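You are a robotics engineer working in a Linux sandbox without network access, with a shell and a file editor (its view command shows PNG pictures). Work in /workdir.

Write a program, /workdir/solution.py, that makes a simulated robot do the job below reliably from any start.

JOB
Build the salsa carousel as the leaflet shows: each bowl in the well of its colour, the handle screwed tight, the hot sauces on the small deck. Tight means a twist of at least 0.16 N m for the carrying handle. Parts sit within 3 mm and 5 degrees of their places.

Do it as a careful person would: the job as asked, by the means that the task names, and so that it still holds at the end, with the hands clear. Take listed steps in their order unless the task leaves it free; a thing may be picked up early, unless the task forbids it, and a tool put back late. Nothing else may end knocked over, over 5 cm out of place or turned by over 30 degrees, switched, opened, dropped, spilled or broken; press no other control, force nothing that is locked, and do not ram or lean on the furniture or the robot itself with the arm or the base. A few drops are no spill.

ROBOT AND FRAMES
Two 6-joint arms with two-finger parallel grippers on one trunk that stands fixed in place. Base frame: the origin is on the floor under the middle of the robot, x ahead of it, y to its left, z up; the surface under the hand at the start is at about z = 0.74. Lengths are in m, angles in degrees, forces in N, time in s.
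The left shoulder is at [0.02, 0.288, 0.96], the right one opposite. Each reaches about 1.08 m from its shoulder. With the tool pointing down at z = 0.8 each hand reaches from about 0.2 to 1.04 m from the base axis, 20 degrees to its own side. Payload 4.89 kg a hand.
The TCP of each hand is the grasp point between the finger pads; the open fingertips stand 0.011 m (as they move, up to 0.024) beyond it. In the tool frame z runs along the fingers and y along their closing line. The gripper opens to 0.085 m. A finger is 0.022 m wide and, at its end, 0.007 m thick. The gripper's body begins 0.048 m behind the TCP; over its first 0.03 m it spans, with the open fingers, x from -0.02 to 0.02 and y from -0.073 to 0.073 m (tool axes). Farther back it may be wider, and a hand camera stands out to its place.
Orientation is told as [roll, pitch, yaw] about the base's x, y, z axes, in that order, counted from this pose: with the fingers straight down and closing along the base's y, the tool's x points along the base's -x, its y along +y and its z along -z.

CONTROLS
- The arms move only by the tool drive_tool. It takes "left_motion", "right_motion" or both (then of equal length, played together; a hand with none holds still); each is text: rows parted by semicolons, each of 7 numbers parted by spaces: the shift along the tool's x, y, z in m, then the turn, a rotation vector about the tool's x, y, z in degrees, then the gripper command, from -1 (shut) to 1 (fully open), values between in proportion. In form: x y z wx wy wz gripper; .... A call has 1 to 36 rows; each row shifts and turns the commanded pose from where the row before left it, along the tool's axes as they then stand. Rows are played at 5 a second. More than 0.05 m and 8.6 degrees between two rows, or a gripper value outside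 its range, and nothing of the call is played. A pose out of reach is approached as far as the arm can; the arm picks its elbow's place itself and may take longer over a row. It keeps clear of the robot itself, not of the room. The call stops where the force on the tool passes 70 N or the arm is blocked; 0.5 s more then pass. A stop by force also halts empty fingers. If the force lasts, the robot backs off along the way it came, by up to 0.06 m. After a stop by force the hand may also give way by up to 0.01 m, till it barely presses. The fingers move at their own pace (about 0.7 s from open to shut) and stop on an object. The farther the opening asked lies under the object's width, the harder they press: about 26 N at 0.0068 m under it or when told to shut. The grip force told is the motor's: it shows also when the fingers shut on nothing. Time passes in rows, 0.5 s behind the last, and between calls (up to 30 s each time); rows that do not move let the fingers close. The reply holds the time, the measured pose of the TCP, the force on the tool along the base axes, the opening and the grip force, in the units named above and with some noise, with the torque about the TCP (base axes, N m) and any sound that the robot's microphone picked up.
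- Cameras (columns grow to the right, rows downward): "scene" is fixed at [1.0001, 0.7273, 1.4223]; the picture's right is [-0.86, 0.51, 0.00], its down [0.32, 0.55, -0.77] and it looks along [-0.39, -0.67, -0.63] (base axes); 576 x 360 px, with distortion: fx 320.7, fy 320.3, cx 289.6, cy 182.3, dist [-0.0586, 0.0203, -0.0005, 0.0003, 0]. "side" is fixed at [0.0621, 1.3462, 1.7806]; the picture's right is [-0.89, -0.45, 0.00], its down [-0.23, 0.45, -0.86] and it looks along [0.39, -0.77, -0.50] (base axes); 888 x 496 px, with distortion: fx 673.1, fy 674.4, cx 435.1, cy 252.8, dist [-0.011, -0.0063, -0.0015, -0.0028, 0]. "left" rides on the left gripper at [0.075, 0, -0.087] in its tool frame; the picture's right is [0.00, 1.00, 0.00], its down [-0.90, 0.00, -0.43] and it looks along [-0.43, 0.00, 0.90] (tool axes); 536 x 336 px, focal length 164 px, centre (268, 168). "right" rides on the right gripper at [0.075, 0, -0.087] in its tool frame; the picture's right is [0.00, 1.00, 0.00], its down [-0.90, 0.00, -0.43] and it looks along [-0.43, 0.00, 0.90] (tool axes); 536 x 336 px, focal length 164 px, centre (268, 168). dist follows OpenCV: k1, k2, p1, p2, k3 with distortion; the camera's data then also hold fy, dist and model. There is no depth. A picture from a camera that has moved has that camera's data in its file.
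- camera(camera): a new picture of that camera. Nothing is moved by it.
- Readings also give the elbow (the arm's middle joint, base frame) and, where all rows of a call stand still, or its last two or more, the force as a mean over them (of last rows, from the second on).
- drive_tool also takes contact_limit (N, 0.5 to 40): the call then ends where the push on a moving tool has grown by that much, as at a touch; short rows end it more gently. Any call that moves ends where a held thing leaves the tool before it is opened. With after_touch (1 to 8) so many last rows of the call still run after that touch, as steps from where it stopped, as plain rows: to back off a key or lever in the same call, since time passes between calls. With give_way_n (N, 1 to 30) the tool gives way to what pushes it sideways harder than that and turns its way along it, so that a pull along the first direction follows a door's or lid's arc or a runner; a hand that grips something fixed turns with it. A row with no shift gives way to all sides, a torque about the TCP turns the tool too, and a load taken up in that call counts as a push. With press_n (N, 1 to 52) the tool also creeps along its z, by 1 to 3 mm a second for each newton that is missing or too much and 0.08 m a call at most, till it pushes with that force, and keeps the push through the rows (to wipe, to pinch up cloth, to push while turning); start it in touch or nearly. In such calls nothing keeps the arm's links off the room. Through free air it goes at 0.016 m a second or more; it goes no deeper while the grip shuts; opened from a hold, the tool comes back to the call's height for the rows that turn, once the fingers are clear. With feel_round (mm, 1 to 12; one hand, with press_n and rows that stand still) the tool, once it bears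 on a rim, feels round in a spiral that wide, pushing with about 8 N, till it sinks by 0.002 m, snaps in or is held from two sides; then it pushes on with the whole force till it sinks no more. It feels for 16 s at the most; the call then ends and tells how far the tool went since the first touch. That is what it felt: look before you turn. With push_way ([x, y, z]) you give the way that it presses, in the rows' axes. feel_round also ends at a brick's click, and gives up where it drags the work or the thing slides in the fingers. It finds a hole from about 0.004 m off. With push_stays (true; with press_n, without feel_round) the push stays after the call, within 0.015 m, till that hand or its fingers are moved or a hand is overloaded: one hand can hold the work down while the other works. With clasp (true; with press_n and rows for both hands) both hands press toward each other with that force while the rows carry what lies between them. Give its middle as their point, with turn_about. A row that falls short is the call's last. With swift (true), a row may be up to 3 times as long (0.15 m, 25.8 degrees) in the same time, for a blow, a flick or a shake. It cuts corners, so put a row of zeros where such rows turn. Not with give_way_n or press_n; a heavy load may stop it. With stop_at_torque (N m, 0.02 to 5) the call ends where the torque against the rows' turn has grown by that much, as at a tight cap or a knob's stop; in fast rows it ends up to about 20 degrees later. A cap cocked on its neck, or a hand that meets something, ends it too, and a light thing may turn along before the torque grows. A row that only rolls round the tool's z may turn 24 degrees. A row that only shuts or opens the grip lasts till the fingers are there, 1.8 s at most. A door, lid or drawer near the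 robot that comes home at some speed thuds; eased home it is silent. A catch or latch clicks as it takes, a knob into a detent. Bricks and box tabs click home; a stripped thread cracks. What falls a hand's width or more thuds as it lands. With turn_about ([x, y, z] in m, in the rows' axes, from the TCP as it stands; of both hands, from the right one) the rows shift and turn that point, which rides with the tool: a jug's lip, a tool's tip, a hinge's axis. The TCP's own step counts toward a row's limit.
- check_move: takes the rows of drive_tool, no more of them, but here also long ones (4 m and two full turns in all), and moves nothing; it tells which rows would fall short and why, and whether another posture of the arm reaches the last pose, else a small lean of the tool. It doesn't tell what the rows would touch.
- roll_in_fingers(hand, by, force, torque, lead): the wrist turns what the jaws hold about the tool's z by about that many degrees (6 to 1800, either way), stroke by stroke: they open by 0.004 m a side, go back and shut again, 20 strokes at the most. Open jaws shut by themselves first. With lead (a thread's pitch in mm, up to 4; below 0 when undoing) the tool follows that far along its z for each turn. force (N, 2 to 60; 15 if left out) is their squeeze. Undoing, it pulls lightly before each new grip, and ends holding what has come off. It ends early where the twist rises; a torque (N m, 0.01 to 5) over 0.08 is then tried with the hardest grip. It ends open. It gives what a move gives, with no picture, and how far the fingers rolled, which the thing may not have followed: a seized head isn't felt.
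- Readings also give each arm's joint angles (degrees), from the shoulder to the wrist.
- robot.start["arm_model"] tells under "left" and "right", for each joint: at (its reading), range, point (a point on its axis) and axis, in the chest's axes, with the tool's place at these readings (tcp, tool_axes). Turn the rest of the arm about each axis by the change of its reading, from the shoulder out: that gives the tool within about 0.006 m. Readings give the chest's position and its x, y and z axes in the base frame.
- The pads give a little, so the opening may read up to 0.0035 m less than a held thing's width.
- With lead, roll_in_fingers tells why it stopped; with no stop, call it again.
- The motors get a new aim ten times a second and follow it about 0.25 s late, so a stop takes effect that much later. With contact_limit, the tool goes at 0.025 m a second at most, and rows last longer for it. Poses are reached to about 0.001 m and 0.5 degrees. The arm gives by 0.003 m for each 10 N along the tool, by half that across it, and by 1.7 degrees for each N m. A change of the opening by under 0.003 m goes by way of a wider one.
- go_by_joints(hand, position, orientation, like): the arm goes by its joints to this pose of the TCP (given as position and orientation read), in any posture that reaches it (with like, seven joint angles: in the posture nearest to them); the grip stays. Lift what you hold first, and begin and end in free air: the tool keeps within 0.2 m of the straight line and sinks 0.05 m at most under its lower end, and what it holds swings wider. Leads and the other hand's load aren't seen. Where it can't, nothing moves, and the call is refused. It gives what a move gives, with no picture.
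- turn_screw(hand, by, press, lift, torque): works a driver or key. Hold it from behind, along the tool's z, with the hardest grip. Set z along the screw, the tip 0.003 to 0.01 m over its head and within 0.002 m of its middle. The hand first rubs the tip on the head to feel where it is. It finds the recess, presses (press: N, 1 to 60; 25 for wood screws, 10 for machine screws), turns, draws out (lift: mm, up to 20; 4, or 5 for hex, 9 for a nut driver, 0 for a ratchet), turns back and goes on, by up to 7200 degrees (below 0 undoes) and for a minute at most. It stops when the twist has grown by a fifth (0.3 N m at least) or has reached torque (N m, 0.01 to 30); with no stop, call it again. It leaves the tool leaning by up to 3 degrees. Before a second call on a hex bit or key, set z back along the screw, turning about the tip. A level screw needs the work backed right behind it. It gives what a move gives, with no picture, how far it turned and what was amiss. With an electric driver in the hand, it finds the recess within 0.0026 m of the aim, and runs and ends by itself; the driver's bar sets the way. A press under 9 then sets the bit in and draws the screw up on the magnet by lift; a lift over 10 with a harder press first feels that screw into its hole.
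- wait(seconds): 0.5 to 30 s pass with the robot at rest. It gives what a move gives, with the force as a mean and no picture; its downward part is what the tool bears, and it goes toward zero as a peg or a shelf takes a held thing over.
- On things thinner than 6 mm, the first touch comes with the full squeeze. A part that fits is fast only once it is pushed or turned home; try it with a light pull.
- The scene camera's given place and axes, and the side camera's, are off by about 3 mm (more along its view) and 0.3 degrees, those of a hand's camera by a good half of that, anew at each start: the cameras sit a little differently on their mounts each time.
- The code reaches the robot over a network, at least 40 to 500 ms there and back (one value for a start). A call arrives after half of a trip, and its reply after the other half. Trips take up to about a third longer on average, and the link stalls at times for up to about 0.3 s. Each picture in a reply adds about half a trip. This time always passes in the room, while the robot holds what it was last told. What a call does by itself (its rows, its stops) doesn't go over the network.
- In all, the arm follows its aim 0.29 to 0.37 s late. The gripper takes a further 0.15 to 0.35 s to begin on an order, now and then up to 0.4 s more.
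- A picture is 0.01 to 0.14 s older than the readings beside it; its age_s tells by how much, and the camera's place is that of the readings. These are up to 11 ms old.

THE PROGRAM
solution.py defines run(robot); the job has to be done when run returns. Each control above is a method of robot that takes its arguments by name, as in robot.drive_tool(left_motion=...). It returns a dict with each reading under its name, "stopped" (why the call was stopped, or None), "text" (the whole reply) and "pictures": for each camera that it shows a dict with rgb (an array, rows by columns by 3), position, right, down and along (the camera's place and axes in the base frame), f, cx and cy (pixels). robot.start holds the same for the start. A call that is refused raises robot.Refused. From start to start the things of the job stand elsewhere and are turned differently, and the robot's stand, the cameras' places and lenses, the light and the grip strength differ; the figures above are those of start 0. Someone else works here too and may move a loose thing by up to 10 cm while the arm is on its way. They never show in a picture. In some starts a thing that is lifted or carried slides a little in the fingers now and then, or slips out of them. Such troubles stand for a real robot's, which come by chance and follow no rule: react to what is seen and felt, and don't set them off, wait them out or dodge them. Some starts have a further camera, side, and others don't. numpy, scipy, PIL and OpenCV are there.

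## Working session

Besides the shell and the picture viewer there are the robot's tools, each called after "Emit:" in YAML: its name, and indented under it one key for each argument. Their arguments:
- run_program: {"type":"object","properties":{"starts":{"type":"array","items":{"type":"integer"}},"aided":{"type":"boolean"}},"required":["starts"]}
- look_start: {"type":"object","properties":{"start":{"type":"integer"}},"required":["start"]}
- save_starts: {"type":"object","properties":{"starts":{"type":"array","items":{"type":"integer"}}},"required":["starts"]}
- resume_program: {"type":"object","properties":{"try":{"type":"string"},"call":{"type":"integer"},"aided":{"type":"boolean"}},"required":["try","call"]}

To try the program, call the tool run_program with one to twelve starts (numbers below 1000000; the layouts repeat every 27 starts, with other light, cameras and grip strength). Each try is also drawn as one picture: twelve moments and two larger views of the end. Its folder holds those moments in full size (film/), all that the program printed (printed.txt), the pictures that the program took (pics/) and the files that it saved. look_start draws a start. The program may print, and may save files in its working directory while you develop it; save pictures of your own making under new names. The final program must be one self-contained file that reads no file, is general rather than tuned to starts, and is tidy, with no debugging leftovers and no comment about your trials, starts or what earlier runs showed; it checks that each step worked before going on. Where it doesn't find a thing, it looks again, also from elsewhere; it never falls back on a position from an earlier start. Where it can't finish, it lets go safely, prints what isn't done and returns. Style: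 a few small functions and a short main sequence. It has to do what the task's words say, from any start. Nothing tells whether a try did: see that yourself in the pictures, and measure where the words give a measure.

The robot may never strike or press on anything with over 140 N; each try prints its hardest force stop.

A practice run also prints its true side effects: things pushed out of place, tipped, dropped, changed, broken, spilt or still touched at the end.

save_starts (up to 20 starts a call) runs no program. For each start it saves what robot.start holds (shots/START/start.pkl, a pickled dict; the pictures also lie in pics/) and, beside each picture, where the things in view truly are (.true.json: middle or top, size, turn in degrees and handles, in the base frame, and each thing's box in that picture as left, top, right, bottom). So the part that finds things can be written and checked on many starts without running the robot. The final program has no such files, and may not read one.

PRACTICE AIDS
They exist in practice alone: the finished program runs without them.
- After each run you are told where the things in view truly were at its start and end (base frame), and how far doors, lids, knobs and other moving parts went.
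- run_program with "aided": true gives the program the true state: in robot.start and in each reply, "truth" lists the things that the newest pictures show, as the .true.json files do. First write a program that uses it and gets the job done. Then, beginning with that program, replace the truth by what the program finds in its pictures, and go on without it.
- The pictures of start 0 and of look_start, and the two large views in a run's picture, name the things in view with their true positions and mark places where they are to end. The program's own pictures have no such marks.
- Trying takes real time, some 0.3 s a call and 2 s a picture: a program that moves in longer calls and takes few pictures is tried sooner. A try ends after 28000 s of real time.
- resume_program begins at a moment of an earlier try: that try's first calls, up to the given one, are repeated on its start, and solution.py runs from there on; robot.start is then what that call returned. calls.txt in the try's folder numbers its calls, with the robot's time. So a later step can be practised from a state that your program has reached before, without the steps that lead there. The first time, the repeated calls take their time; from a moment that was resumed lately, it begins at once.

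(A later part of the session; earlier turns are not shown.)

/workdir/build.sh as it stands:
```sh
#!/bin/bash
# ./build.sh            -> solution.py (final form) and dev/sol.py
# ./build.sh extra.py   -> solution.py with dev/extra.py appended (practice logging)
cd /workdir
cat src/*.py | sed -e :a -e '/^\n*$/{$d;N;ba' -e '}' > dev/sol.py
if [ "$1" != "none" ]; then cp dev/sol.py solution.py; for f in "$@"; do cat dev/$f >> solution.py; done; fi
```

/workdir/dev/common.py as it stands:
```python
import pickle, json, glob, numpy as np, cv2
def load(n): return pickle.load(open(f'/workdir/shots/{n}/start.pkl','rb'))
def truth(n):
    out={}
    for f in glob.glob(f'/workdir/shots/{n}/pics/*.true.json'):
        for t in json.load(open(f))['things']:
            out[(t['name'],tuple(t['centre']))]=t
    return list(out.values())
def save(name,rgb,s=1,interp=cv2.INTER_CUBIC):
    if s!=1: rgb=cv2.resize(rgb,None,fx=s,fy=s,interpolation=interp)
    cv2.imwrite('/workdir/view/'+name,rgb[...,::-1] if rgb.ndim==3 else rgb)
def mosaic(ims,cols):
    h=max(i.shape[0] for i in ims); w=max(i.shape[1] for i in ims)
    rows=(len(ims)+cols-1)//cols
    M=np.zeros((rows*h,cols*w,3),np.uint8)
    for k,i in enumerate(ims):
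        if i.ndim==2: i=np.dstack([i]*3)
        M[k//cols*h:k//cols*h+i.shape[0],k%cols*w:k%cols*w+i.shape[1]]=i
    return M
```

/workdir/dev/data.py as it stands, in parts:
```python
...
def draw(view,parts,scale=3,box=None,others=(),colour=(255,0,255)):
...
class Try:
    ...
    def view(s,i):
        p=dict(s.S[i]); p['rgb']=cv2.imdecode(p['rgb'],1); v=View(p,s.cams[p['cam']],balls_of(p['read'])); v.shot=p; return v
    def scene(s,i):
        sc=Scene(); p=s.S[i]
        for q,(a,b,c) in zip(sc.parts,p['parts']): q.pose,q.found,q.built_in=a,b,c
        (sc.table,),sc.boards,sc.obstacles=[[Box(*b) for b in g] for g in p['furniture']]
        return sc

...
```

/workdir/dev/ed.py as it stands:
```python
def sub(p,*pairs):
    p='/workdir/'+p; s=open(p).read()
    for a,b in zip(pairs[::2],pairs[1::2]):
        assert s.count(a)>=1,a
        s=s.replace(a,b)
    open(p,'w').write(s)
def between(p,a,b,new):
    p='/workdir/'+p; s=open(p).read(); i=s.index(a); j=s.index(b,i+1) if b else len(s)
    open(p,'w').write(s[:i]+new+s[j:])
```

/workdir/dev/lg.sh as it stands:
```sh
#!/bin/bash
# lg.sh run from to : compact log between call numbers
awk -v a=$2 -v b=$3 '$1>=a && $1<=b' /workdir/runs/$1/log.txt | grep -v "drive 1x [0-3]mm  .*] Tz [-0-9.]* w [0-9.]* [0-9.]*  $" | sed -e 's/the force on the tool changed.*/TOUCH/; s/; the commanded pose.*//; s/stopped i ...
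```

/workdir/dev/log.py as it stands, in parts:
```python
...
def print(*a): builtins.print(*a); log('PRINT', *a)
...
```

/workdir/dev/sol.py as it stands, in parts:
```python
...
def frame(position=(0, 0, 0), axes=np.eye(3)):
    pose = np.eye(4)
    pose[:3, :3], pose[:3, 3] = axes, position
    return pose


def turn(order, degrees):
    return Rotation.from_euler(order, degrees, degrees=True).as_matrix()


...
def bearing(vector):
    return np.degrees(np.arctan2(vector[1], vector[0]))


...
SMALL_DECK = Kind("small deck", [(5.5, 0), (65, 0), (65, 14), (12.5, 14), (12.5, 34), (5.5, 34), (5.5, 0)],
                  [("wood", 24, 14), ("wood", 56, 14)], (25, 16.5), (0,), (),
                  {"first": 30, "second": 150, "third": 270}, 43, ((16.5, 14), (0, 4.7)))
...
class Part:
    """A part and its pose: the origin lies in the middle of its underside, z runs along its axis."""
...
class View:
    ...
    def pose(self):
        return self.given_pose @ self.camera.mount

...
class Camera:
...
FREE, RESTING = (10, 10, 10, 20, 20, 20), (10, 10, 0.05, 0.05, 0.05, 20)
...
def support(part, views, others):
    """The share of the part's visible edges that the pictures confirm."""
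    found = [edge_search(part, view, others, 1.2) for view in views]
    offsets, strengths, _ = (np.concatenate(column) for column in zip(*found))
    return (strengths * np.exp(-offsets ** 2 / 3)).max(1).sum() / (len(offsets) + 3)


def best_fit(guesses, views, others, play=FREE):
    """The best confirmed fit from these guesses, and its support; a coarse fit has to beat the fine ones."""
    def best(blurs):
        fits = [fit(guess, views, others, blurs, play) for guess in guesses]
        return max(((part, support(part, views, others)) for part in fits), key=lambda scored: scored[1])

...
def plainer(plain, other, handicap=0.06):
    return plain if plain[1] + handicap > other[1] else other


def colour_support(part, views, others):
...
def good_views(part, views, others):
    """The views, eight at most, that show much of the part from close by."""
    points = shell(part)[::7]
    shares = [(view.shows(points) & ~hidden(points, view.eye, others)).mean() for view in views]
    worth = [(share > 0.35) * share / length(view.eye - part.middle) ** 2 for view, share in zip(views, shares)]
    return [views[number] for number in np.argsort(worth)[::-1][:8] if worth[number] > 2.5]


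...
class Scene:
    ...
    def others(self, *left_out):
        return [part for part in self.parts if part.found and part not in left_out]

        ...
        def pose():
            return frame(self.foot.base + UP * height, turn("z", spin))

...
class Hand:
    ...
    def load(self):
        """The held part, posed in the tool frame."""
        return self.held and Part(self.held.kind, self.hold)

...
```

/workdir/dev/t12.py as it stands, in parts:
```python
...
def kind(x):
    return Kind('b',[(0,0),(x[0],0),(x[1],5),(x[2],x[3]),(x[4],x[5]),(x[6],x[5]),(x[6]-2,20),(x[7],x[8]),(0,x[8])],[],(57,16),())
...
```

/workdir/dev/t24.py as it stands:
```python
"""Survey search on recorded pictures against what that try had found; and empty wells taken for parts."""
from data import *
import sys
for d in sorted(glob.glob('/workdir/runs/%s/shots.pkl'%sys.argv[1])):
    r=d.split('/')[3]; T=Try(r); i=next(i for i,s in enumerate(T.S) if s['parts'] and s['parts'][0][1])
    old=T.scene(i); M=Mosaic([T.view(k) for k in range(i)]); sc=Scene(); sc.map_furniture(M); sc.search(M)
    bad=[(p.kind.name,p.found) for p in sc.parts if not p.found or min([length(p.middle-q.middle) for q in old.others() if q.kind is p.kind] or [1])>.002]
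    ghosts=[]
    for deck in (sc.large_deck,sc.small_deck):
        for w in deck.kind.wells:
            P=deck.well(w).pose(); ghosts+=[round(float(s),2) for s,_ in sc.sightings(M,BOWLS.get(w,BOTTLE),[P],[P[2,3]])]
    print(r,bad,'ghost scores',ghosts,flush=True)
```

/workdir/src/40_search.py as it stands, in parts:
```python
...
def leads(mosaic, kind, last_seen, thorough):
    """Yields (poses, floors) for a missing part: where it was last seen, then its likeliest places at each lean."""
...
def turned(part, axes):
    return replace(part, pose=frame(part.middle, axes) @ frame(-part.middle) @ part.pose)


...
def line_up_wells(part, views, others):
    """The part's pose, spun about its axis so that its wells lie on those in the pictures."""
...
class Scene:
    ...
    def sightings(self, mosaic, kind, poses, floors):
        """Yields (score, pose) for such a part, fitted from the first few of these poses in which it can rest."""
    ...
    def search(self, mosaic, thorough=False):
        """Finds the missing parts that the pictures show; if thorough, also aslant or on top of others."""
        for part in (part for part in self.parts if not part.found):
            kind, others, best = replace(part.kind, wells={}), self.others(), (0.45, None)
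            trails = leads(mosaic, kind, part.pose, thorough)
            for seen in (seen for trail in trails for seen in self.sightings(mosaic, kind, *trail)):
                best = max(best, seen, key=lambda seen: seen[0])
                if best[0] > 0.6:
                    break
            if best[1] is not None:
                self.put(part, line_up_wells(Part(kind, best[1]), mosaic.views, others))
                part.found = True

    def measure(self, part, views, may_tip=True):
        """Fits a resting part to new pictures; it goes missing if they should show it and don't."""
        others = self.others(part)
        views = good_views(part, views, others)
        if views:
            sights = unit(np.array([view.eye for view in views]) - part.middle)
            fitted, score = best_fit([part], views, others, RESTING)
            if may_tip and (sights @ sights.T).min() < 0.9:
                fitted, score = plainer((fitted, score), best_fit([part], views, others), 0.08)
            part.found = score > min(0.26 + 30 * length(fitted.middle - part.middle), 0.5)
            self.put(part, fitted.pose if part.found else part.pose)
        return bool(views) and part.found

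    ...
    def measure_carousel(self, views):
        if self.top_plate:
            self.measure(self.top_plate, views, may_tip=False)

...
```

```bash
cd /workdir; for r in 1009 1011; do sed -n '/LOOK_OVER/,$p' runs/024_start$r/log.txt | grep -E "CHECK_SEAT|search|PICK|SWEEP|fit (blue|yellow|green|red|hot)" | cut -c1-150 | tail -32; echo; done; grep -n -E "PRINT|PICK_UP|SET_ASIDE|INSERT|TRUE new" runs/024_start1009/log.txt | tail -32 | cut -c1-130
```

```text
 767  1698     fit blue bowl       [691.1  15.5 780.5] lean 2.8 TRUE err [-1.   0.3 -1.4] tilt 0 moved [-6.5 -1.5 -1.6] sup 0.56 5 views
 767  1698     fit yellow bowl     [791.1 -31.2 782. ] lean 0.1 TRUE err [0.1 0.8 0.1] tilt 0 moved [-2.3  6.5 -0. ] sup 0.58 3 views
 767  1698     fit yellow bowl     [791.9 -30.8 778.4] lean 1.2 TRUE err [ 0.7  0.8 -3.5] tilt 0 moved [-1.6  6.9 -3.6] sup 0.61 3 views
 767  1698     fit green bowl      [ 744.1 -130.7  782. ] lean 0.1 TRUE err [-0.8 -0.7  0.2] tilt 0 moved [ 5.4  2.8 -0. ] sup 0.58 3 views
 767  1698     fit green bowl      [ 745.4 -130.8  780.5] lean 1.2 TRUE err [ 0.  -0.7 -1.3] tilt 0 moved [ 6.7  2.6 -1.5] sup 0.62 3 views
 767  1698     fit red bowl        [644.2 -84.3 782.2] lean 0.1 TRUE err [-0.8 -0.3  0.3] tilt 0 moved [ 1.2 -5.5 -0. ] sup 0.64 4 views
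 767  1698     fit red bowl        [644.7 -85.  781.3] lean 1.4 TRUE err [-0.5 -0.6 -0.6] tilt 0 moved [ 1.7 -6.2 -0.9] sup 0.65 4 views
 767  1698     fit hot sauce       [ 723.4 -101.2  864.8] lean 0.0 TRUE err [-0.6 -0.2 -0.2] tilt 0 moved [-1.3 -0.5  0. ] sup 0.68 5 views
 767  1698     fit hot sauce       [ 723.1 -101.7  865. ] lean 0.5 TRUE err [-0.7 -0.3 -0. ] tilt 0 moved [-1.7 -1.   0.2] sup 0.68 5 views
 767  1698     fit hot sauce       [751.2 -30.7 864.8] lean 0.0 TRUE err [ 0.2  0.3 -0.2] tilt 0 moved [-0.1  0.2 -0. ] sup 0.65 5 views
 767  1698     fit hot sauce       [752.  -30.6 864.7] lean 0.6 TRUE err [ 0.5  0.3 -0.3] tilt 0 moved [ 0.6  0.3 -0.1] sup 0.66 5 views
 767  1698     fit hot sauce       [678.9 -43.1 864.8] lean 0.0 TRUE err [-0.1 -0.1 -0.2] tilt 0 moved [ 0.8 -0.4 -0. ] sup 0.71 6 views
 767  1698     fit hot sauce       [678.9 -42.5 864.8] lean 0.4 TRUE err [-0.1  0.1 -0.2] tilt 0 moved [ 0.8  0.2 -0. ] sup 0.70 6 views
 779  1720   search yellow bowl     [790.3 -33.4 782.4] lean 3.3 TRUE err [-0.2 -0.5  0.5] tilt 0
 779  1720   search hot sauce       [ 722.8 -101.   865. ] lean 0.6 TRUE err [-0.7 -0.1  0. ] tilt 0
 781  1726 CHECK_SEAT left blue bowl
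 792  1744     fit blue bowl       [692.4  14.6 782.1] lean 0.1 TRUE err [-0.6 -0.4  0.3] tilt 0 moved [ 0.4  0.2 -0. ] sup 0.64 2 views
 792  1744     fit blue bowl       [692.6  13.8 781.3] lean 1.6 TRUE err [-0.5 -0.7 -0.5] tilt 0 moved [ 0.7 -0.7 -0.8] sup 0.66 2 views
 794  1749 CHECK_SEAT right green bowl
 805  1765     fit green bowl      [ 744.7 -129.9  782.1] lean 0.1 TRUE err [-0.2  0.1  0.2] tilt 0 moved [ 0.5  0.4 -0. ] sup 0.54 2 views
 805  1765     fit green bowl      [ 747.3 -132.6  778.8] lean 7.8 TRUE err [ 1.2 -0.4 -3.2] tilt 0 moved [ 3.  -2.4 -3.2] sup 0.62 2 views
 814  1778     fit green bowl      [ 744.8 -129.9  782.1] lean 0.1 TRUE err [-0.2  0.1  0.2] tilt 0 moved [ 0.2  0.2 -0. ] sup 0.55 4 views
 814  1778     fit green bowl      [ 744.8 -129.6  780.8] lean 0.7 TRUE err [ 0.   0.4 -1. ] tilt 0 moved [ 0.3  0.6 -1.3] sup 0.58 4 views
 814  1778 CHECK_SEAT right red bowl
 825  1791     fit red bowl        [644.7 -84.4 782.2] lean 0.1 TRUE err [-0.3 -0.4  0.4] tilt 0 moved [-0.4 -0.3 -0. ] sup 0.61 4 views
 825  1791     fit red bowl        [645.3 -84.  781.1] lean 1.0 TRUE err [-0.  -0.1 -0.7] tilt 0 moved [ 0.2  0.1 -1.1] sup 0.63 4 views
 825  1791 CHECK_SEAT right hot sauce
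 836  1804     fit hot sauce       [751.2 -30.8 864.8] lean 0.1 TRUE err [ 0.3  0.3 -0.2] tilt 0 moved [-0.3  0.2 -0. ] sup 0.67 4 views
 836  1804     fit hot sauce       [751.4 -30.9 864.8] lean 0.1 TRUE err [ 0.3  0.2 -0.2] tilt 0 moved [-0.2  0.1 -0. ] sup 0.67 4 views
 836  1804 CHECK_SEAT right hot sauce
 847  1817     fit hot sauce       [678.9 -43.2 864.9] lean 0.1 TRUE err [-0.1 -0.1 -0.1] tilt 0 moved [ 0.9 -0.9 -0. ] sup 0.59 4 views
 847  1817     fit hot sauce       [679.  -46.4 864. ] lean 1.9 TRUE err [-0.1 -1.8 -1. ] tilt 0 moved [ 1.  -4.1 -0.9] sup 0.61 4 views

 591  1245     fit blue bowl       [758.3  97.  782. ] lean 0.0 TRUE err [0.3 0.  0.1] tilt 0 moved [-0.6 -2.6  0. ] sup 0.64 4 views
 591  1245     fit blue bowl       [758.5  97.1 782. ] lean 0.5 TRUE err [ 0.4 -0.   0.1] tilt 0 moved [-0.4 -2.5  0. ] sup 0.64 4 views
 591  1245     fit yellow bowl     [863.3  67.7 781.9] lean 0.1 TRUE err [ 0.3 -1.3  0. ] tilt 0 moved [-1.9 -2.2  0. ] sup 0.59 2 views
 591  1245     fit yellow bowl     [862.9  66.5 783.4] lean 1.9 TRUE err [-0.2 -1.9  1.5] tilt 0 moved [-2.2 -3.4  1.5] sup 0.61 2 views
 591  1245     fit green bowl      [833.6 -35.4 781.8] lean 0.1 TRUE err [-0.4  0.6 -0. ] tilt 0 moved [-1.8  1.  -0. ] sup 0.69 3 views
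 591  1245     fit green bowl      [834.5 -35.5 781.1] lean 1.4 TRUE err [ 0.1  0.7 -0.8] tilt 0 moved [-0.9  0.9 -0.8] sup 0.70 3 views
 591  1245     fit red bowl        [728.   -7.3 781.9] lean 0.0 TRUE err [0.  0.7 0.1] tilt 0 moved [-1.2 -0.6 -0. ] sup 0.66 5 views
 591  1245     fit red bowl        [728.4  -7.1 781.8] lean 1.0 TRUE err [ 0.1  0.7 -0.1] tilt 0 moved [-0.8 -0.5 -0.2] sup 0.67 5 views
 591  1245     fit hot sauce       [816.2  -5.4 864.6] lean 0.0 TRUE err [ 0.2  0.6 -0.4] tilt 0 moved [-1.8  0.5 -0. ] sup 0.71 6 views
 591  1245     fit hot sauce       [816.   -5.5 864.4] lean 0.3 TRUE err [ 0.2  0.6 -0.6] tilt 0 moved [-2.1  0.4 -0.1] sup 0.71 6 views
 591  1245     fit hot sauce       [754.5  33.6 864.6] lean 0.0 TRUE err [ 0.6  0.6 -0.4] tilt 0 moved [ 0.4  0.8 -0. ] sup 0.74 6 views
 591  1245     fit hot sauce       [754.5  34.1 864.5] lean 0.4 TRUE err [ 0.6  0.8 -0.5] tilt 0 moved [ 0.3  1.3 -0.1] sup 0.73 6 views
 591  1245     fit hot sauce       [817.9  68.  864.6] lean 0.0 TRUE err [-0.1  0.  -0.4] tilt 0 moved [-1.4 -0.5 -0. ] sup 0.71 5 views
 591  1245     fit hot sauce       [818.2  68.  864.4] lean 0.1 TRUE err [ 0.   0.  -0.6] tilt 0 moved [-1.2 -0.5 -0.2] sup 0.71 5 views
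 605  1275   search yellow bowl     [863.8  68.  778.9] lean 0.0 TRUE err [ 0.8 -1.  -3. ] tilt 0
 605  1275   search hot sauce       [816.7  -5.4 864. ] lean 0.2 TRUE err [ 0.8  0.6 -1. ] tilt 0
 605  1275 CHECK_SEAT left blue bowl
 616  1287     fit blue bowl       [758.5  96.9 782. ] lean 0.1 TRUE err [ 0.5 -0.2  0.1] tilt 0 moved [-0.1 -2.3 -0. ] sup 0.59 3 views
 616  1287     fit blue bowl       [758.   96.9 781.5] lean 1.9 TRUE err [ 0.6 -0.1 -0.3] tilt 0 moved [-0.6 -2.2 -0.4] sup 0.60 3 views
 618  1292 CHECK_SEAT right green bowl
 629  1310     fit green bowl      [833.8 -35.9 781.9] lean 0.1 TRUE err [-0.2  0.1  0. ] tilt 0 moved [-1.   0.1  0. ] sup 0.67 2 views
 629  1310     fit green bowl      [833.6 -35.1 782.1] lean 1.6 TRUE err [-0.2  0.4  0.3] tilt 0 moved [-1.1  0.8  0.3] sup 0.70 2 views
 629  1310 CHECK_SEAT right red bowl
 640  1325     fit red bowl        [728.2  -7.  782. ] lean 0.1 TRUE err [0.2 1.  0.1] tilt 0 moved [-0.7 -1.3 -0. ] sup 0.71 4 views
 640  1325     fit red bowl        [729.   -7.7 780.6] lean 1.4 TRUE err [ 0.7  0.6 -1.3] tilt 0 moved [ 0.1 -1.9 -1.4] sup 0.73 4 views
 642  1330 CHECK_SEAT left hot sauce
 653  1345     fit hot sauce       [817.5  68.  864.6] lean 0.0 TRUE err [-0.5 -0.  -0.4] tilt 0 moved [-2.3  0.3  0. ] sup 0.59 3 views
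 653  1345     fit hot sauce       [817.1  67.1 864.8] lean 0.9 TRUE err [-0.6 -0.2 -0.2] tilt 0 moved [-2.8 -0.6  0.2] sup 0.60 3 views
 653  1345 CHECK_SEAT left hot sauce
 664  1356     fit hot sauce       [754.7  33.8 864.7] lean 0.0 TRUE err [ 0.8  0.8 -0.3] tilt 0 moved [ 0.8  1.4 -0. ] sup 0.64 4 views
 664  1356     fit hot sauce       [754.8  32.  864.3] lean 1.1 TRUE err [ 0.7 -0.1 -0.8] tilt 0 moved [ 0.9 -0.5 -0.4] sup 0.65 4 views

547: 442   894 PICK_UP hot sauce
568: 462   932   TRUE new place hot sauce bottle [0.737, -0.02, 0.974] tilt 0
574: 466   937 INSERT left
597: 490  1018 INSERT left
624: 518  1104 INSERT left
646: 541  1183 INSERT left
660: 555  1251 PRINT Trying again: the hot sauce did not go into its place.
663: 556  1252 SET_ASIDE hot sauce
670: 563  1267   TRUE new place hot sauce bottle [0.655, -0.235, 0.827] tilt 3
676: 567  1272 INSERT left
690: 580  1288   TRUE new place hot sauce bottle [0.656, -0.234, 0.798] tilt 0
699: 584  1293 PICK_UP hot sauce
721: 605  1337   TRUE new place hot sauce bottle [0.737, -0.015, 0.97] tilt 0
725: 606  1337 INSERT right
748: 630  1421 INSERT right
765: 649  1498   TRUE new place red salsa bowl [0.645, -0.084, 0.8] tilt 0
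766: 649  1498   TRUE new place green salsa bowl [0.745, -0.13, 0.8] tilt 0
767: 649  1498   TRUE new place yellow salsa bowl [0.791, -0.032, 0.8] tilt 0
768: 649  1498   TRUE new place blue salsa bowl [0.693, 0.015, 0.8] tilt 0
779: 660  1517   TRUE new place hot sauce bottle [0.749, -0.031, 0.973] tilt 0
785: 664  1522 INSERT right
797: 675  1537   TRUE new place hot sauce bottle [0.752, -0.029, 0.912] tilt 2
805: 676  1537 PICK_UP hot sauce
826: 696  1576   TRUE new place hot sauce bottle [0.727, -0.101, 0.974] tilt 0
832: 700  1582 INSERT right
843: 710  1596   TRUE new place hot sauce bottle [0.725, -0.101, 0.913] tilt 1
851: 711  1596 PICK_UP hot sauce
871: 730  1640   TRUE new place hot sauce bottle [0.68, -0.045, 0.974] tilt 0
877: 734  1646 INSERT left
888: 744  1660   TRUE new place hot sauce bottle [0.679, -0.043, 0.913] tilt 0
1024: 847  1817 PRINT The carousel is built.
1026: 849  1823 PRINT END calls 849 pics 183 real 3022 cpu 101 MB 333
```

```bash
cd /workdir && grep -n -E "fit small deck|PICK_UP|INSERT|SCREW|roll_|CHECK_SEAT" runs/024_start1009/log.txt | awk '$2>=330 && $2<=680' | cut -c1-170; W=210 dev/lg.sh 024_start1009 466 480
```

```text
405: 336   561 INSERT right
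417: 348   580 CHECK_SEAT right spacer tube
427: 350   580 PICK_UP small deck
432: 355   593     fit small deck      [ 793.3 -230.4  750. ] lean 0.0 TRUE err [ 0.3 -0.4  0. ] tilt 0 moved [ 0.2 -0.5 -0. ] sup 0.54 1 views
435: 357   599     fit small deck      [ 793.4 -230.3  750. ] lean 0.0 TRUE err [ 0.4 -0.3  0. ] tilt 0 moved [0.2 0.2 0. ] sup 0.58 1 views
451: 372   624     fit small deck      [716.7 -56.7 925.1] lean 0.2 TRUE err [-0.3  0.4  1.1] tilt 0 moved [-0.2 -0.6  0.6] sup 0.55 3 views
453: 372   624 INSERT right
468: 387   644 CHECK_SEAT right small deck
474: 389   644     fit small deck      [717.9 -57.9 859.9] lean 0.0 TRUE err [-0.1  0.1 -0.1] tilt 0 moved [-0.2 -0.3  0. ] sup 0.49 2 views
477: 389   644 SCREW_ON carrying handle
478: 389   644 PICK_UP carrying handle
503: 411   686     fit small deck      [717.6 -57.9 859.9] lean 0.0 TRUE err [-0.4  0.1 -0.1] tilt 0 moved [-1.  0.  0.] sup 0.40 3 views
504: 411   686 INSERT right
512: 419   697 CHECK_SEAT right carrying handle
517: 421   697     fit small deck      [717.5 -57.8 859.9] lean 0.0 TRUE err [-0.5  0.2 -0.1] tilt 0 moved [-0.1  0.1  0. ] sup 0.42 2 views
521: 421   697 SCREW_ON carrying handle
532: 431   781   r roll_ 1x 0mm {'hand': 'right', 'by': 1200, 'force': 15, 'torque': 0.3, 'lead': 1.25} [718.2 -57.6 993. ] [  -0.1   -0.1 -134. ] F [-1.1 -0.3  0.6] Tz -
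533: 432   846   r roll_ 1x 0mm {'hand': 'right', 'by': 1200, 'force': 15, 'torque': 0.3, 'lead': 1.25} [718.5 -57.6 990.7] [  -0.8    0.3 -133.8] F [-0.5  0.6 -0.5] Tz 0
534: 433   881   r roll_ 1x 0mm {'hand': 'right', 'by': 1200, 'force': 15, 'torque': 0.3, 'lead': 1.25} [718.2 -57.7 990.9] [ 0.6  0.4 -2.5] F [0.7 0.  0.5] Tz 0.01 w 0.0
547: 442   894 PICK_UP hot sauce
573: 466   937     fit small deck      [717.9 -57.5 859.9] lean 0.0 TRUE err [-0.1  0.5 -0.1] tilt 0 moved [0.4 0.3 0. ] sup 0.44 3 views
574: 466   937 INSERT left
596: 490  1018     fit small deck      [718.4 -57.9 859.9] lean 0.0 TRUE err [ 0.4  0.1 -0.1] tilt 0 moved [ 0.5 -0.4  0. ] sup 0.43 3 views
597: 490  1018 INSERT left
623: 518  1104     fit small deck      [718.3 -57.8 859.9] lean 0.0 TRUE err [ 0.3  0.2 -0.1] tilt 0 moved [-0.   0.1  0. ] sup 0.44 3 views
624: 518  1104 INSERT left
645: 541  1183     fit small deck      [718.  -57.9 859.9] lean 0.0 TRUE err [ 0.   0.1 -0.1] tilt 0 moved [-0.3 -0.1  0. ] sup 0.43 3 views
646: 541  1183 INSERT left
675: 567  1272     fit small deck      [717.8 -56.7 859.9] lean 0.0 TRUE err [-0.2  1.3 -0.1] tilt 0 moved [-0.2  1.3  0. ] sup 0.48 1 views
676: 567  1272 INSERT left
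688: 579  1288 CHECK_SEAT left hot sauce
693: 581  1288     fit small deck      [717.8 -56.7 859.9] lean 0.0 TRUE err [-0.2  1.3 -0.1] tilt 0 moved [-0. -0.  0.] sup 0.48 1 views
699: 584  1293 PICK_UP hot sauce
724: 606  1337     fit small deck      [717.6 -58.1 859.9] lean 0.0 TRUE err [-0.4 -0.1 -0.1] tilt 0 moved [-0.2 -1.4  0. ] sup 0.43 3 views
725: 606  1337 INSERT right
747: 630  1421     fit small deck      [718.3 -58.3 860. ] lean 0.0 TRUE err [-0.7 -0.3 -0. ] tilt 1 moved [ 0.7 -0.2  0. ] sup 0.41 3 views
748: 630  1421 INSERT right
773: 653  1506     fit small deck      [718.1 -58.3 860. ] lean 0.0 TRUE err [ 0.1 -0.3 -0. ] tilt 1 moved [-0.1 -0.   0. ] sup 0.65 3 views
784: 664  1522     fit small deck      [718.1 -58.2 860. ] lean 0.0 TRUE err [ 0.1 -0.2 -0. ] tilt 1 moved [-0.1  0.   0. ] sup 0.63 3 views
785: 664  1522 INSERT right
795: 674  1537 CHECK_SEAT right hot sauce
800: 676  1537     fit small deck      [719.  -58.1 860. ] lean 0.0 TRUE err [-0.  -0.1 -0. ] tilt 2 moved [0.9 0.1 0. ] sup 0.63 2 views
805: 676  1537 PICK_UP hot sauce
 466 937 picture 100 left
 466 937 fit hot sauce [736. -21.3 927.2] lean 0.2 TRUE err [-0.8 -1.2 1.2] tilt 0 moved [-0.2 -1.1 1.1] sup 0.63 3 views
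 466 937 fit small deck [717.9 -57.5 859.9] lean 0.0 TRUE err [-0.1 0.5 -0.1] tilt 0 moved [0.4 0.3 0. ] sup 0.44 3 views
 466 937 INSERT left
 468 939 l drive 1x 4mm [743.8 -18.2 982.1] [ 0. 15. 59.3] F [ 0.5 -0.6 -0.8] Tz -0.01 w 0.029 23.0 
 469 942 l drive 10x 46mm cl4 [742.8 -17.4 936. ] [-0.3 14.4 58.7] F [-0.4 0.6 -0.7] Tz 0.01 w 0.029 23.1 
 472 946 l drive 3x 10mm cl4 [741.8 -18.1 930.5] [ 0.1 15. 58.8] F [ 0. -0.2 -0.4] Tz -0.01 w 0.029 22.4 3: TOUCH
 473 947 l drive 3x 10mm cl4 [741.5 -17.9 930.5] [-0.1 14.9 58.8] F [ 0.6 -0.7 1.7] Tz 0.0 w 0.029 23.2 3: TOUCH
 474 965 l drive 2x 0mm {'press_n': 8, 'feel_round': 3, 'push_way': [-0.25713279315469617, 0.0016866435833651078, 0.9663746074467636]} [741.5 -15.2 929.3] [-0.3 14.9 58.6] F [-1.8 -1.9 7. ] Tz 0.01 w 0.029 22.9
 475 966 l drive 3x 10mm cl4 [742. -15. 929.4] [-0.4 14.8 58.3] F [0.3 0.2 1.8] Tz 0.0 w 0.029 22.8 2: TOUCH
 476 984 l drive 2x 0mm {'press_n': 8, 'feel_round': 3, 'push_way': [-0.25544575793579055, 0.006749645738004961, 0.9667998278004711]} [739.1 -15.9 929.4] [-0.5 14.8 56.4] F [ 1.5 -1.4 7.5] Tz 0.0 w 0.029 22.4 {
 477 985 l drive 3x 10mm cl4 [738.6 -15.4 929.6] [-0.5 14.8 57.5] F [-0.1 0.2 2.3] Tz 0.06 w 0.029 23.0 3: TOUCH
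 478 1002 l drive 2x 0mm {'press_n': 8, 'feel_round': 3, 'push_way': [-0.25544575793579055, 0.00843701862131499, 0.9667865749323337]} [734.7 -16.3 929.3] [-0.7 14.9 56.7] F [ 0.5 -1.7 6.4] Tz 0.02 w 0.029 22.9 
 479 1004 l drive 3x 50mm [735.5 -16. 976.6] [ 0. 14.6 57.4] F [-0.2 0. -0.4] Tz 0.04 w 0.029 22.7 
```

```bash
cd /workdir/dev && export OMP_NUM_THREADS=1 OPENBLAS_NUM_THREADS=1 && cat > t25.py <<'EOF'
from data import *
import sys
for d in sorted(glob.glob('/workdir/runs/%s/shots.pkl'%sys.argv[1])):
    S=pickle.load(open(d,'rb')); print(d.split('/')[3])
    for k,name,m in((1,'large deck',360),(2,'small deck',120)):
        out=[];last=None
        for i,(s,n) in enumerate(zip(S,S[1:])):
            t=[t for t in s['truth'] or [] if t['name']==name]
            if t and n['parts'] and n['parts'][k][1] and (n['parts'][k][2] or len(sys.argv)>2):
                e=(bearing(n['parts'][k][0][:3,0])-t[0]['yaw']+m/2)%m-m/2; cur=(t[0]['yaw'],round(e))
                if last is None or abs(cur[0]-last[0])>2 or abs(cur[1]-last[1])>1: out.append('%d/%d:%.0f(%+d)'%(i,s['n'],*cur)); last=cur
        print('  ',name,' '.join(out))
EOF
python3 t25.py '024_start1009' 1; W=200 ./lg.sh 024_start1009 372 389;  python3 t25.py '018*'
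```

```text
024_start1009
   large deck 28/81:3(-3) 36/127:3(-1) 37/129:3(-33) 38/139:-30(+0) 107/537:-28(-2) 123/649:-25(-5) 150/767:-25(+0)
   small deck 28/81:-90(-30) 78/355:-90(-36) 79/357:-90(+0) 80/368:-45(-45) 101/486:-33(-58) 104/514:-22(+52) 107/537:-12(+43) 110/563:-9(+40) 112/567:-9(+46) 119/606:-9(+44) 120/626:1(+34) 122/630:1(+31) 123/649:10(+22) 125/653:10(+0)
 372 624 picture 82 right
 372 624 fit small deck [716.7 -56.7 925.1] lean 0.2 TRUE err [-0.3 0.4 1.1] tilt 0 moved [-0.2 -0.6 0.6] sup 0.55 3 views
 372 624 fit large deck [718.2 -57.6 773.9] lean 0.1 TRUE err [ 0.2 0.4 -0.1] tilt 0 moved [ 0.1 -0.1 -0. ] sup 0.59 2 views
 372 624 INSERT right
 375 628 r drive 3x 13mm cl4 [718.8 -58.5 953.2] [ 0.4 0.5 13.6] F [ 0.1 0.3 -0.3] Tz 0.02 w 0.0252 23.1 
 382 636 r drive 3x 10mm cl4 [718.5 -57.4 941.3] [ 0.1 0.1 13.5] F [ 0.1 -0.1 -0.2] Tz 0.01 w 0.0252 22.6 
 383 638 r drive 7x 30mm cl7 [718.5 -57.2 911.4] [ 0.1 0.1 13.5] F [-1.2 0.3 -0.7] Tz 0.02 w 0.0252 22.5 
 384 640 r drive 3x 13mm cl4 [718.6 -58. 901.1] [ 0.4 0.5 14. ] F [ 0.4 -0.8 0.4] Tz 0.0 w 0.0252 22.4 3: TOUCH
 386 643 r drive 5x 45mm [719. -57.5 947. ] [ 0.4 0.5 14. ] F [0.8 0.3 0.2] Tz 0.02 w 0.0411 0.1 
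 387 644 CHECK_SEAT right small deck
 388 644 picture 83 right
 388 644 TRUE new place small deck [0.718, -0.058, 0.877] tilt 0
 389 644 picture 84 left
 389 644 INSPECT right
 389 644 fit large deck [718.6 -57.9 773.9] lean 0.1 TRUE err [ 0.7 0.1 -0.1] tilt 0 moved [ 0.5 -0.3 -0. ] sup 0.62 1 views
 389 644 fit small deck [717.9 -57.9 859.9] lean 0.0 TRUE err [-0.1 0.1 -0.1] tilt 0 moved [-0.2 -0.3 0. ] sup 0.49 2 views
 389 644 LOCATE
 389 644 LOCATE
 389 644 SCREW_ON carrying handle
 389 644 PICK_UP carrying handle
 389 644 APPROACH carrying handle
018_start136
   large deck 43/156:-105(+0)
   small deck 85/368:-82(+0)
018_start142
   large deck 42/153:159(+0)
   small deck 84/373:-90(+0)
018_start151
   large deck 43/162:180(+0)
   small deck 91/399:29(+1) 122/559:25(+2) 123/560:25(+0)
018_start153
   large deck 50/197:179(+0)
   small deck 98/433:30(+0)
018_start154
   large deck 43/156:-45(+0)
   small deck 
018_start155
   large deck 43/158:-120(+0)
   small deck 85/363:-90(+0)
018_start156
   large deck 43/156:-121(+0)
   small deck 85/368:-90(+0) 116/534:-93(+1)
018_start158
   large deck 43/156:0(+1)
   small deck 85/357:150(+0)
018_start161
   large deck 43/161:-23(+0)
   small deck 85/373:-90(+0)
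```

```bash
cd /workdir/dev && export OMP_NUM_THREADS=1 OPENBLAS_NUM_THREADS=1 && cat > t26.py <<'EOF'
from data import *
import sys
ims=[]
for d in sum([sorted(glob.glob('/workdir/runs/%s/shots.pkl'%a)) for a in sys.argv[1:]],[]):
    r=d.split('/')[3]; T=Try(r); i=next(i for i,s in enumerate(T.S) if s['parts'] and s['parts'][2][1])
    sc=T.scene(i); V=[T.view(k) for k in range(i)]; p=sc.small_deck; o=sc.others(p)
    yaw=[t['yaw'] for s in T.S[:i] for t in s['truth'] or [] if t['name']=='small deck'][-1]
    g=good_views(p,V,o); A=np.arange(-60,60,8)+4
    P=[Part(SMALL_DECK,frame(p.base,turn('z',yaw+a))) for a in A]
    print(r,'err %+.0f'%((bearing(p.pose[:3,0])-yaw+60)%120-60),len(g),np.int32([100*support(q,g,o) for q in P]),'col',np.int32([100*f([colour_support(q,g,o) for q in P]) for f in(min,max)]))
    if not ims: ims=[draw(v,[],3,(p.middle,.08)) for v in g[:8]]
cv2.imwrite('/workdir/view/w.png',np.vstack([np.hstack(ims[i:i+4]) for i in(0,4)])[...,::-1])
EOF
python3 t26.py '024*' '018*' '020*'
```

```text
024_start1009 err -30 8 [47 49 48 48 47 48 54 74 54 48 47 48 48 48 47] col [50 54]
024_start1011 err -16 8 [53 54 54 53 54 54 60 80 61 55 53 53 53 53 53] col [46 50]
018_start136 err -0 8 [50 52 51 50 51 51 59 78 58 51 51 51 51 52 51] col [40 45]
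018_start142 err +0 8 [52 53 53 52 51 52 59 78 59 52 52 52 52 52 52] col [41 45]
018_start151 err +0 8 [51 52 52 52 52 52 59 79 59 52 51 51 51 51 51] col [49 53]
018_start153 err +0 8 [51 53 53 52 52 52 58 77 59 52 51 51 51 52 51] col [40 44]
018_start154 err +0 8 [50 51 51 50 50 51 56 76 57 51 50 51 51 50 50] col [48 53]
018_start155 err -0 8 [49 51 50 50 50 51 57 77 57 51 50 50 50 50 50] col [43 46]
018_start156 err +0 8 [50 52 51 50 49 51 58 77 59 52 51 51 51 52 51] col [33 37]
018_start158 err +0 8 [52 53 52 52 51 53 59 77 59 52 52 51 52 52 51] col [52 58]
018_start161 err +0 8 [48 50 49 49 48 49 55 73 55 49 48 48 49 49 49] col [50 54]
020_start163 err -2 8 [50 51 50 50 49 50 57 75 56 50 50 50 51 51 50] col [47 51]
020_start164 err -1 8 [52 54 53 52 53 53 60 78 59 53 53 52 54 53 53] col [57 63]
020_start167 err -0 8 [50 51 51 50 50 51 56 74 55 50 49 49 51 51 51] col [41 46]
020_start169 err +1 8 [53 55 54 54 53 54 61 80 62 55 53 54 54 54 53] col [40 43]
020_start172 err +2 8 [49 50 50 50 49 50 56 74 56 50 49 50 50 50 49] col [45 50]
020_start175 err +1 8 [52 53 52 52 53 54 60 78 59 54 53 52 53 53 52] col [54 58]
020_start177 err -0 8 [49 51 50 49 49 50 57 75 57 50 49 50 50 50 49] col [44 47]
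020_start178 err +0 8 [48 50 49 49 49 49 56 77 56 49 48 49 49 49 49] col [52 57]
020_start179 err -1 8 [50 51 50 51 50 51 57 75 57 50 50 50 51 50 50] col [53 57]
```

View /workdir/view/w.png

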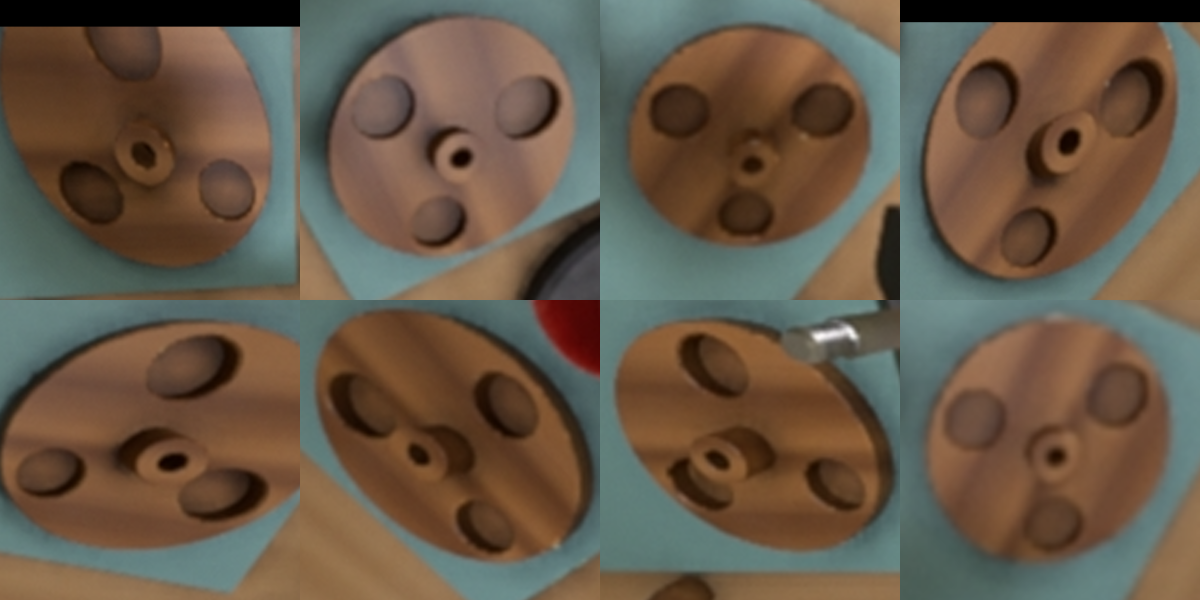

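```bash
cd /workdir/dev && export OMP_NUM_THREADS=1 OPENBLAS_NUM_THREADS=1 && python3 - <<'EOF'
from ed import *
between('src/40_search.py','            kind, others, best = replace(part.kind','                best = max(best','''            shape, best = replace(part.kind, wells={}), (0.45, None)
            trails = leads(mosaic, shape, part.pose, thorough)
            for seen in (seen for trail in trails for seen in self.sightings(mosaic, shape, *trail)):
''')
sub('src/40_search.py','line_up_wells(Part(kind, best[1]), mosaic.views, others)','line_up_wells(Part(part.kind, best[1]), mosaic.views, self.others())',
'''            fitted, score = best_fit([part], views, others, RESTING)
''','''            fitted, score = best_fit([part], views, others, RESTING)
            if part.kind.wells:
                spun = [turned(part, turn("z", spin)) for spin in (-30, -15, 15, 30)]
                fitted, score = plainer((fitted, score), best_fit(spun, views, others, RESTING), 0.08)
''')
EOF
cd .. && ./build.sh none && cd dev && cat > t27.py <<'EOF'
"""Deck measurements on recorded pictures, from the right spin and from wrong ones."""
from data import *
import sys,re
res={}
for d in sum([sorted(glob.glob('/workdir/runs/%s/shots.pkl'%a)) for a in sys.argv[1:]],[]):
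    r=d.split('/')[3]; T=Try(r); pics=[]; mode=None
    for line in open(d[:-9]+'log.txt'):
        if re.search('SET_DOWN|CHECK_SEAT|LOOK_OVER|INSERT',line): pics=[]; mode=line.split()[2]
        if 'PICK_UP' in line: mode=None
        m=re.search(r'picture (\d+)',line)
        if m: pics.append(int(m[1]))
        m=re.search(r'fit (large|small) deck',line)
        if m and mode and pics and pics[-1]+1<len(T.S):
            V=[T.view(k) for k in pics]; name=m[1]+' deck'
            ys=[t['yaw'] for k in pics for t in T.S[k]['truth'] or [] if t['name']==name]
            for off in (0,-28):
                sc=T.scene(pics[-1]+(mode=='CHECK_SEAT')); p=sc.top_plate
                if p.kind.name!=name or not ys: break
                p.pose=p.pose@frame(axes=turn('z',off)); sc.measure_carousel(V); M=360 if m[1]=='large' else 120
                e=(bearing(p.pose[:3,0])-ys[-1]+M/2)%M-M/2
                res.setdefault((name,mode,off),[]).append(abs(e))
                if not off and abs(e)>2.5: print(r,name,mode,pics,e)
for k,v in sorted(res.items()): print(k,len(v),'bad',int((np.array(v)>2.5).sum()))
EOF
time timeout 575 python3 t27.py '018_start1[346]*' '018_start15[15]' '020_start16[34]'
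```

```text
('large deck', 'CHECK_SEAT', -28) 46 bad 0
('large deck', 'CHECK_SEAT', 0) 46 bad 0
('large deck', 'SET_DOWN', -28) 42 bad 0
('large deck', 'SET_DOWN', 0) 42 bad 0
('small deck', 'CHECK_SEAT', -28) 41 bad 1
('small deck', 'CHECK_SEAT', 0) 41 bad 0
('small deck', 'SET_DOWN', -28) 28 bad 0
('small deck', 'SET_DOWN', 0) 28 bad 0
real	2m38.632s
user	2m38.498s
sys	0m0.082s
```

```bash
cd /workdir/dev && export OMP_NUM_THREADS=1 OPENBLAS_NUM_THREADS=1 && python3 - <<'EOF'
from ed import *
sub('dev/t24.py',"    print(r,bad,","""    for p,m in((sc.large_deck,360),(sc.small_deck,120)):
        y=[t['yaw'] for s in T.S[:i] for t in s['truth'] or [] if t['name']==p.kind.name][-1]; bad.append(round((bearing(p.pose[:3,0])-y+m/2)%m-m/2))
    print(r,bad,""")
EOF
python3 t24.py '024*'; python3 t24.py '020_start17*'; cd .. && ./build.sh && cp solution.py dev/final_v3.py && md5sum solution.py && awk 'length>120' solution.py | wc -l && diff dev/final_v2.py solution.py
```

```text
024_start1009 [1, 2] ghost scores [0.21]
024_start1011 [-1, 0] ghost scores []
020_start172 [1, 2] ghost scores [0.24]
020_start175 [2, 1] ghost scores []
020_start177 [-2, 0] ghost scores []
020_start178 [1, 0] ghost scores []
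020_start179 [1, -1] ghost scores []
12615e14321d5eafb354397dcb8493b1  solution.py
0
583c583
< GROUND, PERCHES = TABLE + np.array([0, BOARD]), TABLE + np.array([22, 34, 44, 52, 66, 78, 122, 134, 160]) * MM
---
> GROUND, PERCHES = TABLE + np.array([0, BOARD]), TABLE + np.array([22, 34, 42, 52, 66, 78, 124, 134, 160]) * MM
703a704,713
> def leads(mosaic, kind, last_seen, thorough):
>     """Yields (poses, floors) for a missing part: where it was last seen, then its likeliest places at each lean."""
>     ways = [(tip, GROUND) for tip in kind.leans]
>     ways += itertools.product(ANY_LEAN, (GROUND, PERCHES)) if thorough else []
>     if last_seen is not None:
>         yield [last_seen], (*GROUND, last_seen[2, 3])
>     for tip, floors in ways:
>         yield mosaic.peaks(list(resting_poses(kind, tip, floors)), partial(part_pattern, kind)), floors
> 
> 
784c794
<         """Whether the part is over the table, touches something and sticks in nothing."""
---
>         """Whether the part is over the table, touches something and sticks in nothing but a well."""
786c796,798
<         gap = min(thing.distance(points).min() for thing in things)
---
>         gaps = np.min([thing.distance(points) for thing in things], 0)
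>         for well in (deck.well(name) for deck in self.others() for name in deck.kind.wells):
>             gaps[length(points - well.pose()[:3, 3]) < 0.024] = 0
789c801
<         return over_table and not twin and -slack < gap < slack + BOARD
---
>         return over_table and not twin and -slack < gaps.min() < slack + BOARD
791,795c803,805
<     def sightings(self, mosaic, kind, tip, floors):
<         """Yields (score, pose) for the likeliest places of such a part at about this lean."""
<         others = self.others()
<         peaks = mosaic.peaks(list(resting_poses(kind, tip, floors)), partial(part_pattern, kind))
<         seeds = (Part(kind, pose) for pose in itertools.islice(peaks, 100))
---
>     def sightings(self, mosaic, kind, poses, floors):
>         """Yields (score, pose) for such a part, fitted from the first few of these poses in which it can rest."""
>         others, seeds = self.others(), (Part(kind, pose) for pose in itertools.islice(poses, 100))
806,809c816,818
<             kind, others, best = part.kind, self.others(), (0.45, None)
<             ways = [(tip, GROUND) for tip in kind.leans]
<             ways += itertools.product(ANY_LEAN, (GROUND, PERCHES)) if thorough else []
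<             for seen in (seen for way in ways for seen in self.sightings(mosaic, replace(kind, wells={}), *way)):
---
>             shape, best = replace(part.kind, wells={}), (0.45, None)
>             trails = leads(mosaic, shape, part.pose, thorough)
>             for seen in (seen for trail in trails for seen in self.sightings(mosaic, shape, *trail)):
814c823
<                 self.put(part, line_up_wells(Part(kind, best[1]), mosaic.views, others))
---
>                 self.put(part, line_up_wells(Part(part.kind, best[1]), mosaic.views, self.others()))
823a833,835
>             if part.kind.wells:
>                 spun = [turned(part, turn("z", spin)) for spin in (-30, -15, 15, 30)]
>                 fitted, score = plainer((fitted, score), best_fit(spun, views, others, RESTING), 0.08)
1453,1454c1465,1466
< def check_seat(scene, hand, part, place, spin):
<     """Measures a part that was just set down; if it seems to sit badly, again with more pictures."""
---
> def check_seat(scene, hand, part, place, spin, looks=(0, 3)):
>     """Measures a part that was set down; while it seems to sit badly, again with so many more pictures."""
1456c1468
<     for more in (0, 3):
---
>     for more in looks:
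1597a1610,1618
> def make_sure(scene, hands, part, place):
>     """Tells whether a part still sits in its place; one that seems slightly off is looked at before it is moved."""
>     if not place.holds(part) and length(part.base - place.pose()[:3, 3]) < 0.015:
>         hand = nearest_free(hands, part.base)
>         park(scene, hand.other)
>         check_seat(scene, hand, part, place, frame(), looks=(3, 3))
>     return part.found and bring(scene, hands, part, place)
> 
> 
1622c1643
<         step(bring, part, well)
---
>         step(make_sure, part, well)
```

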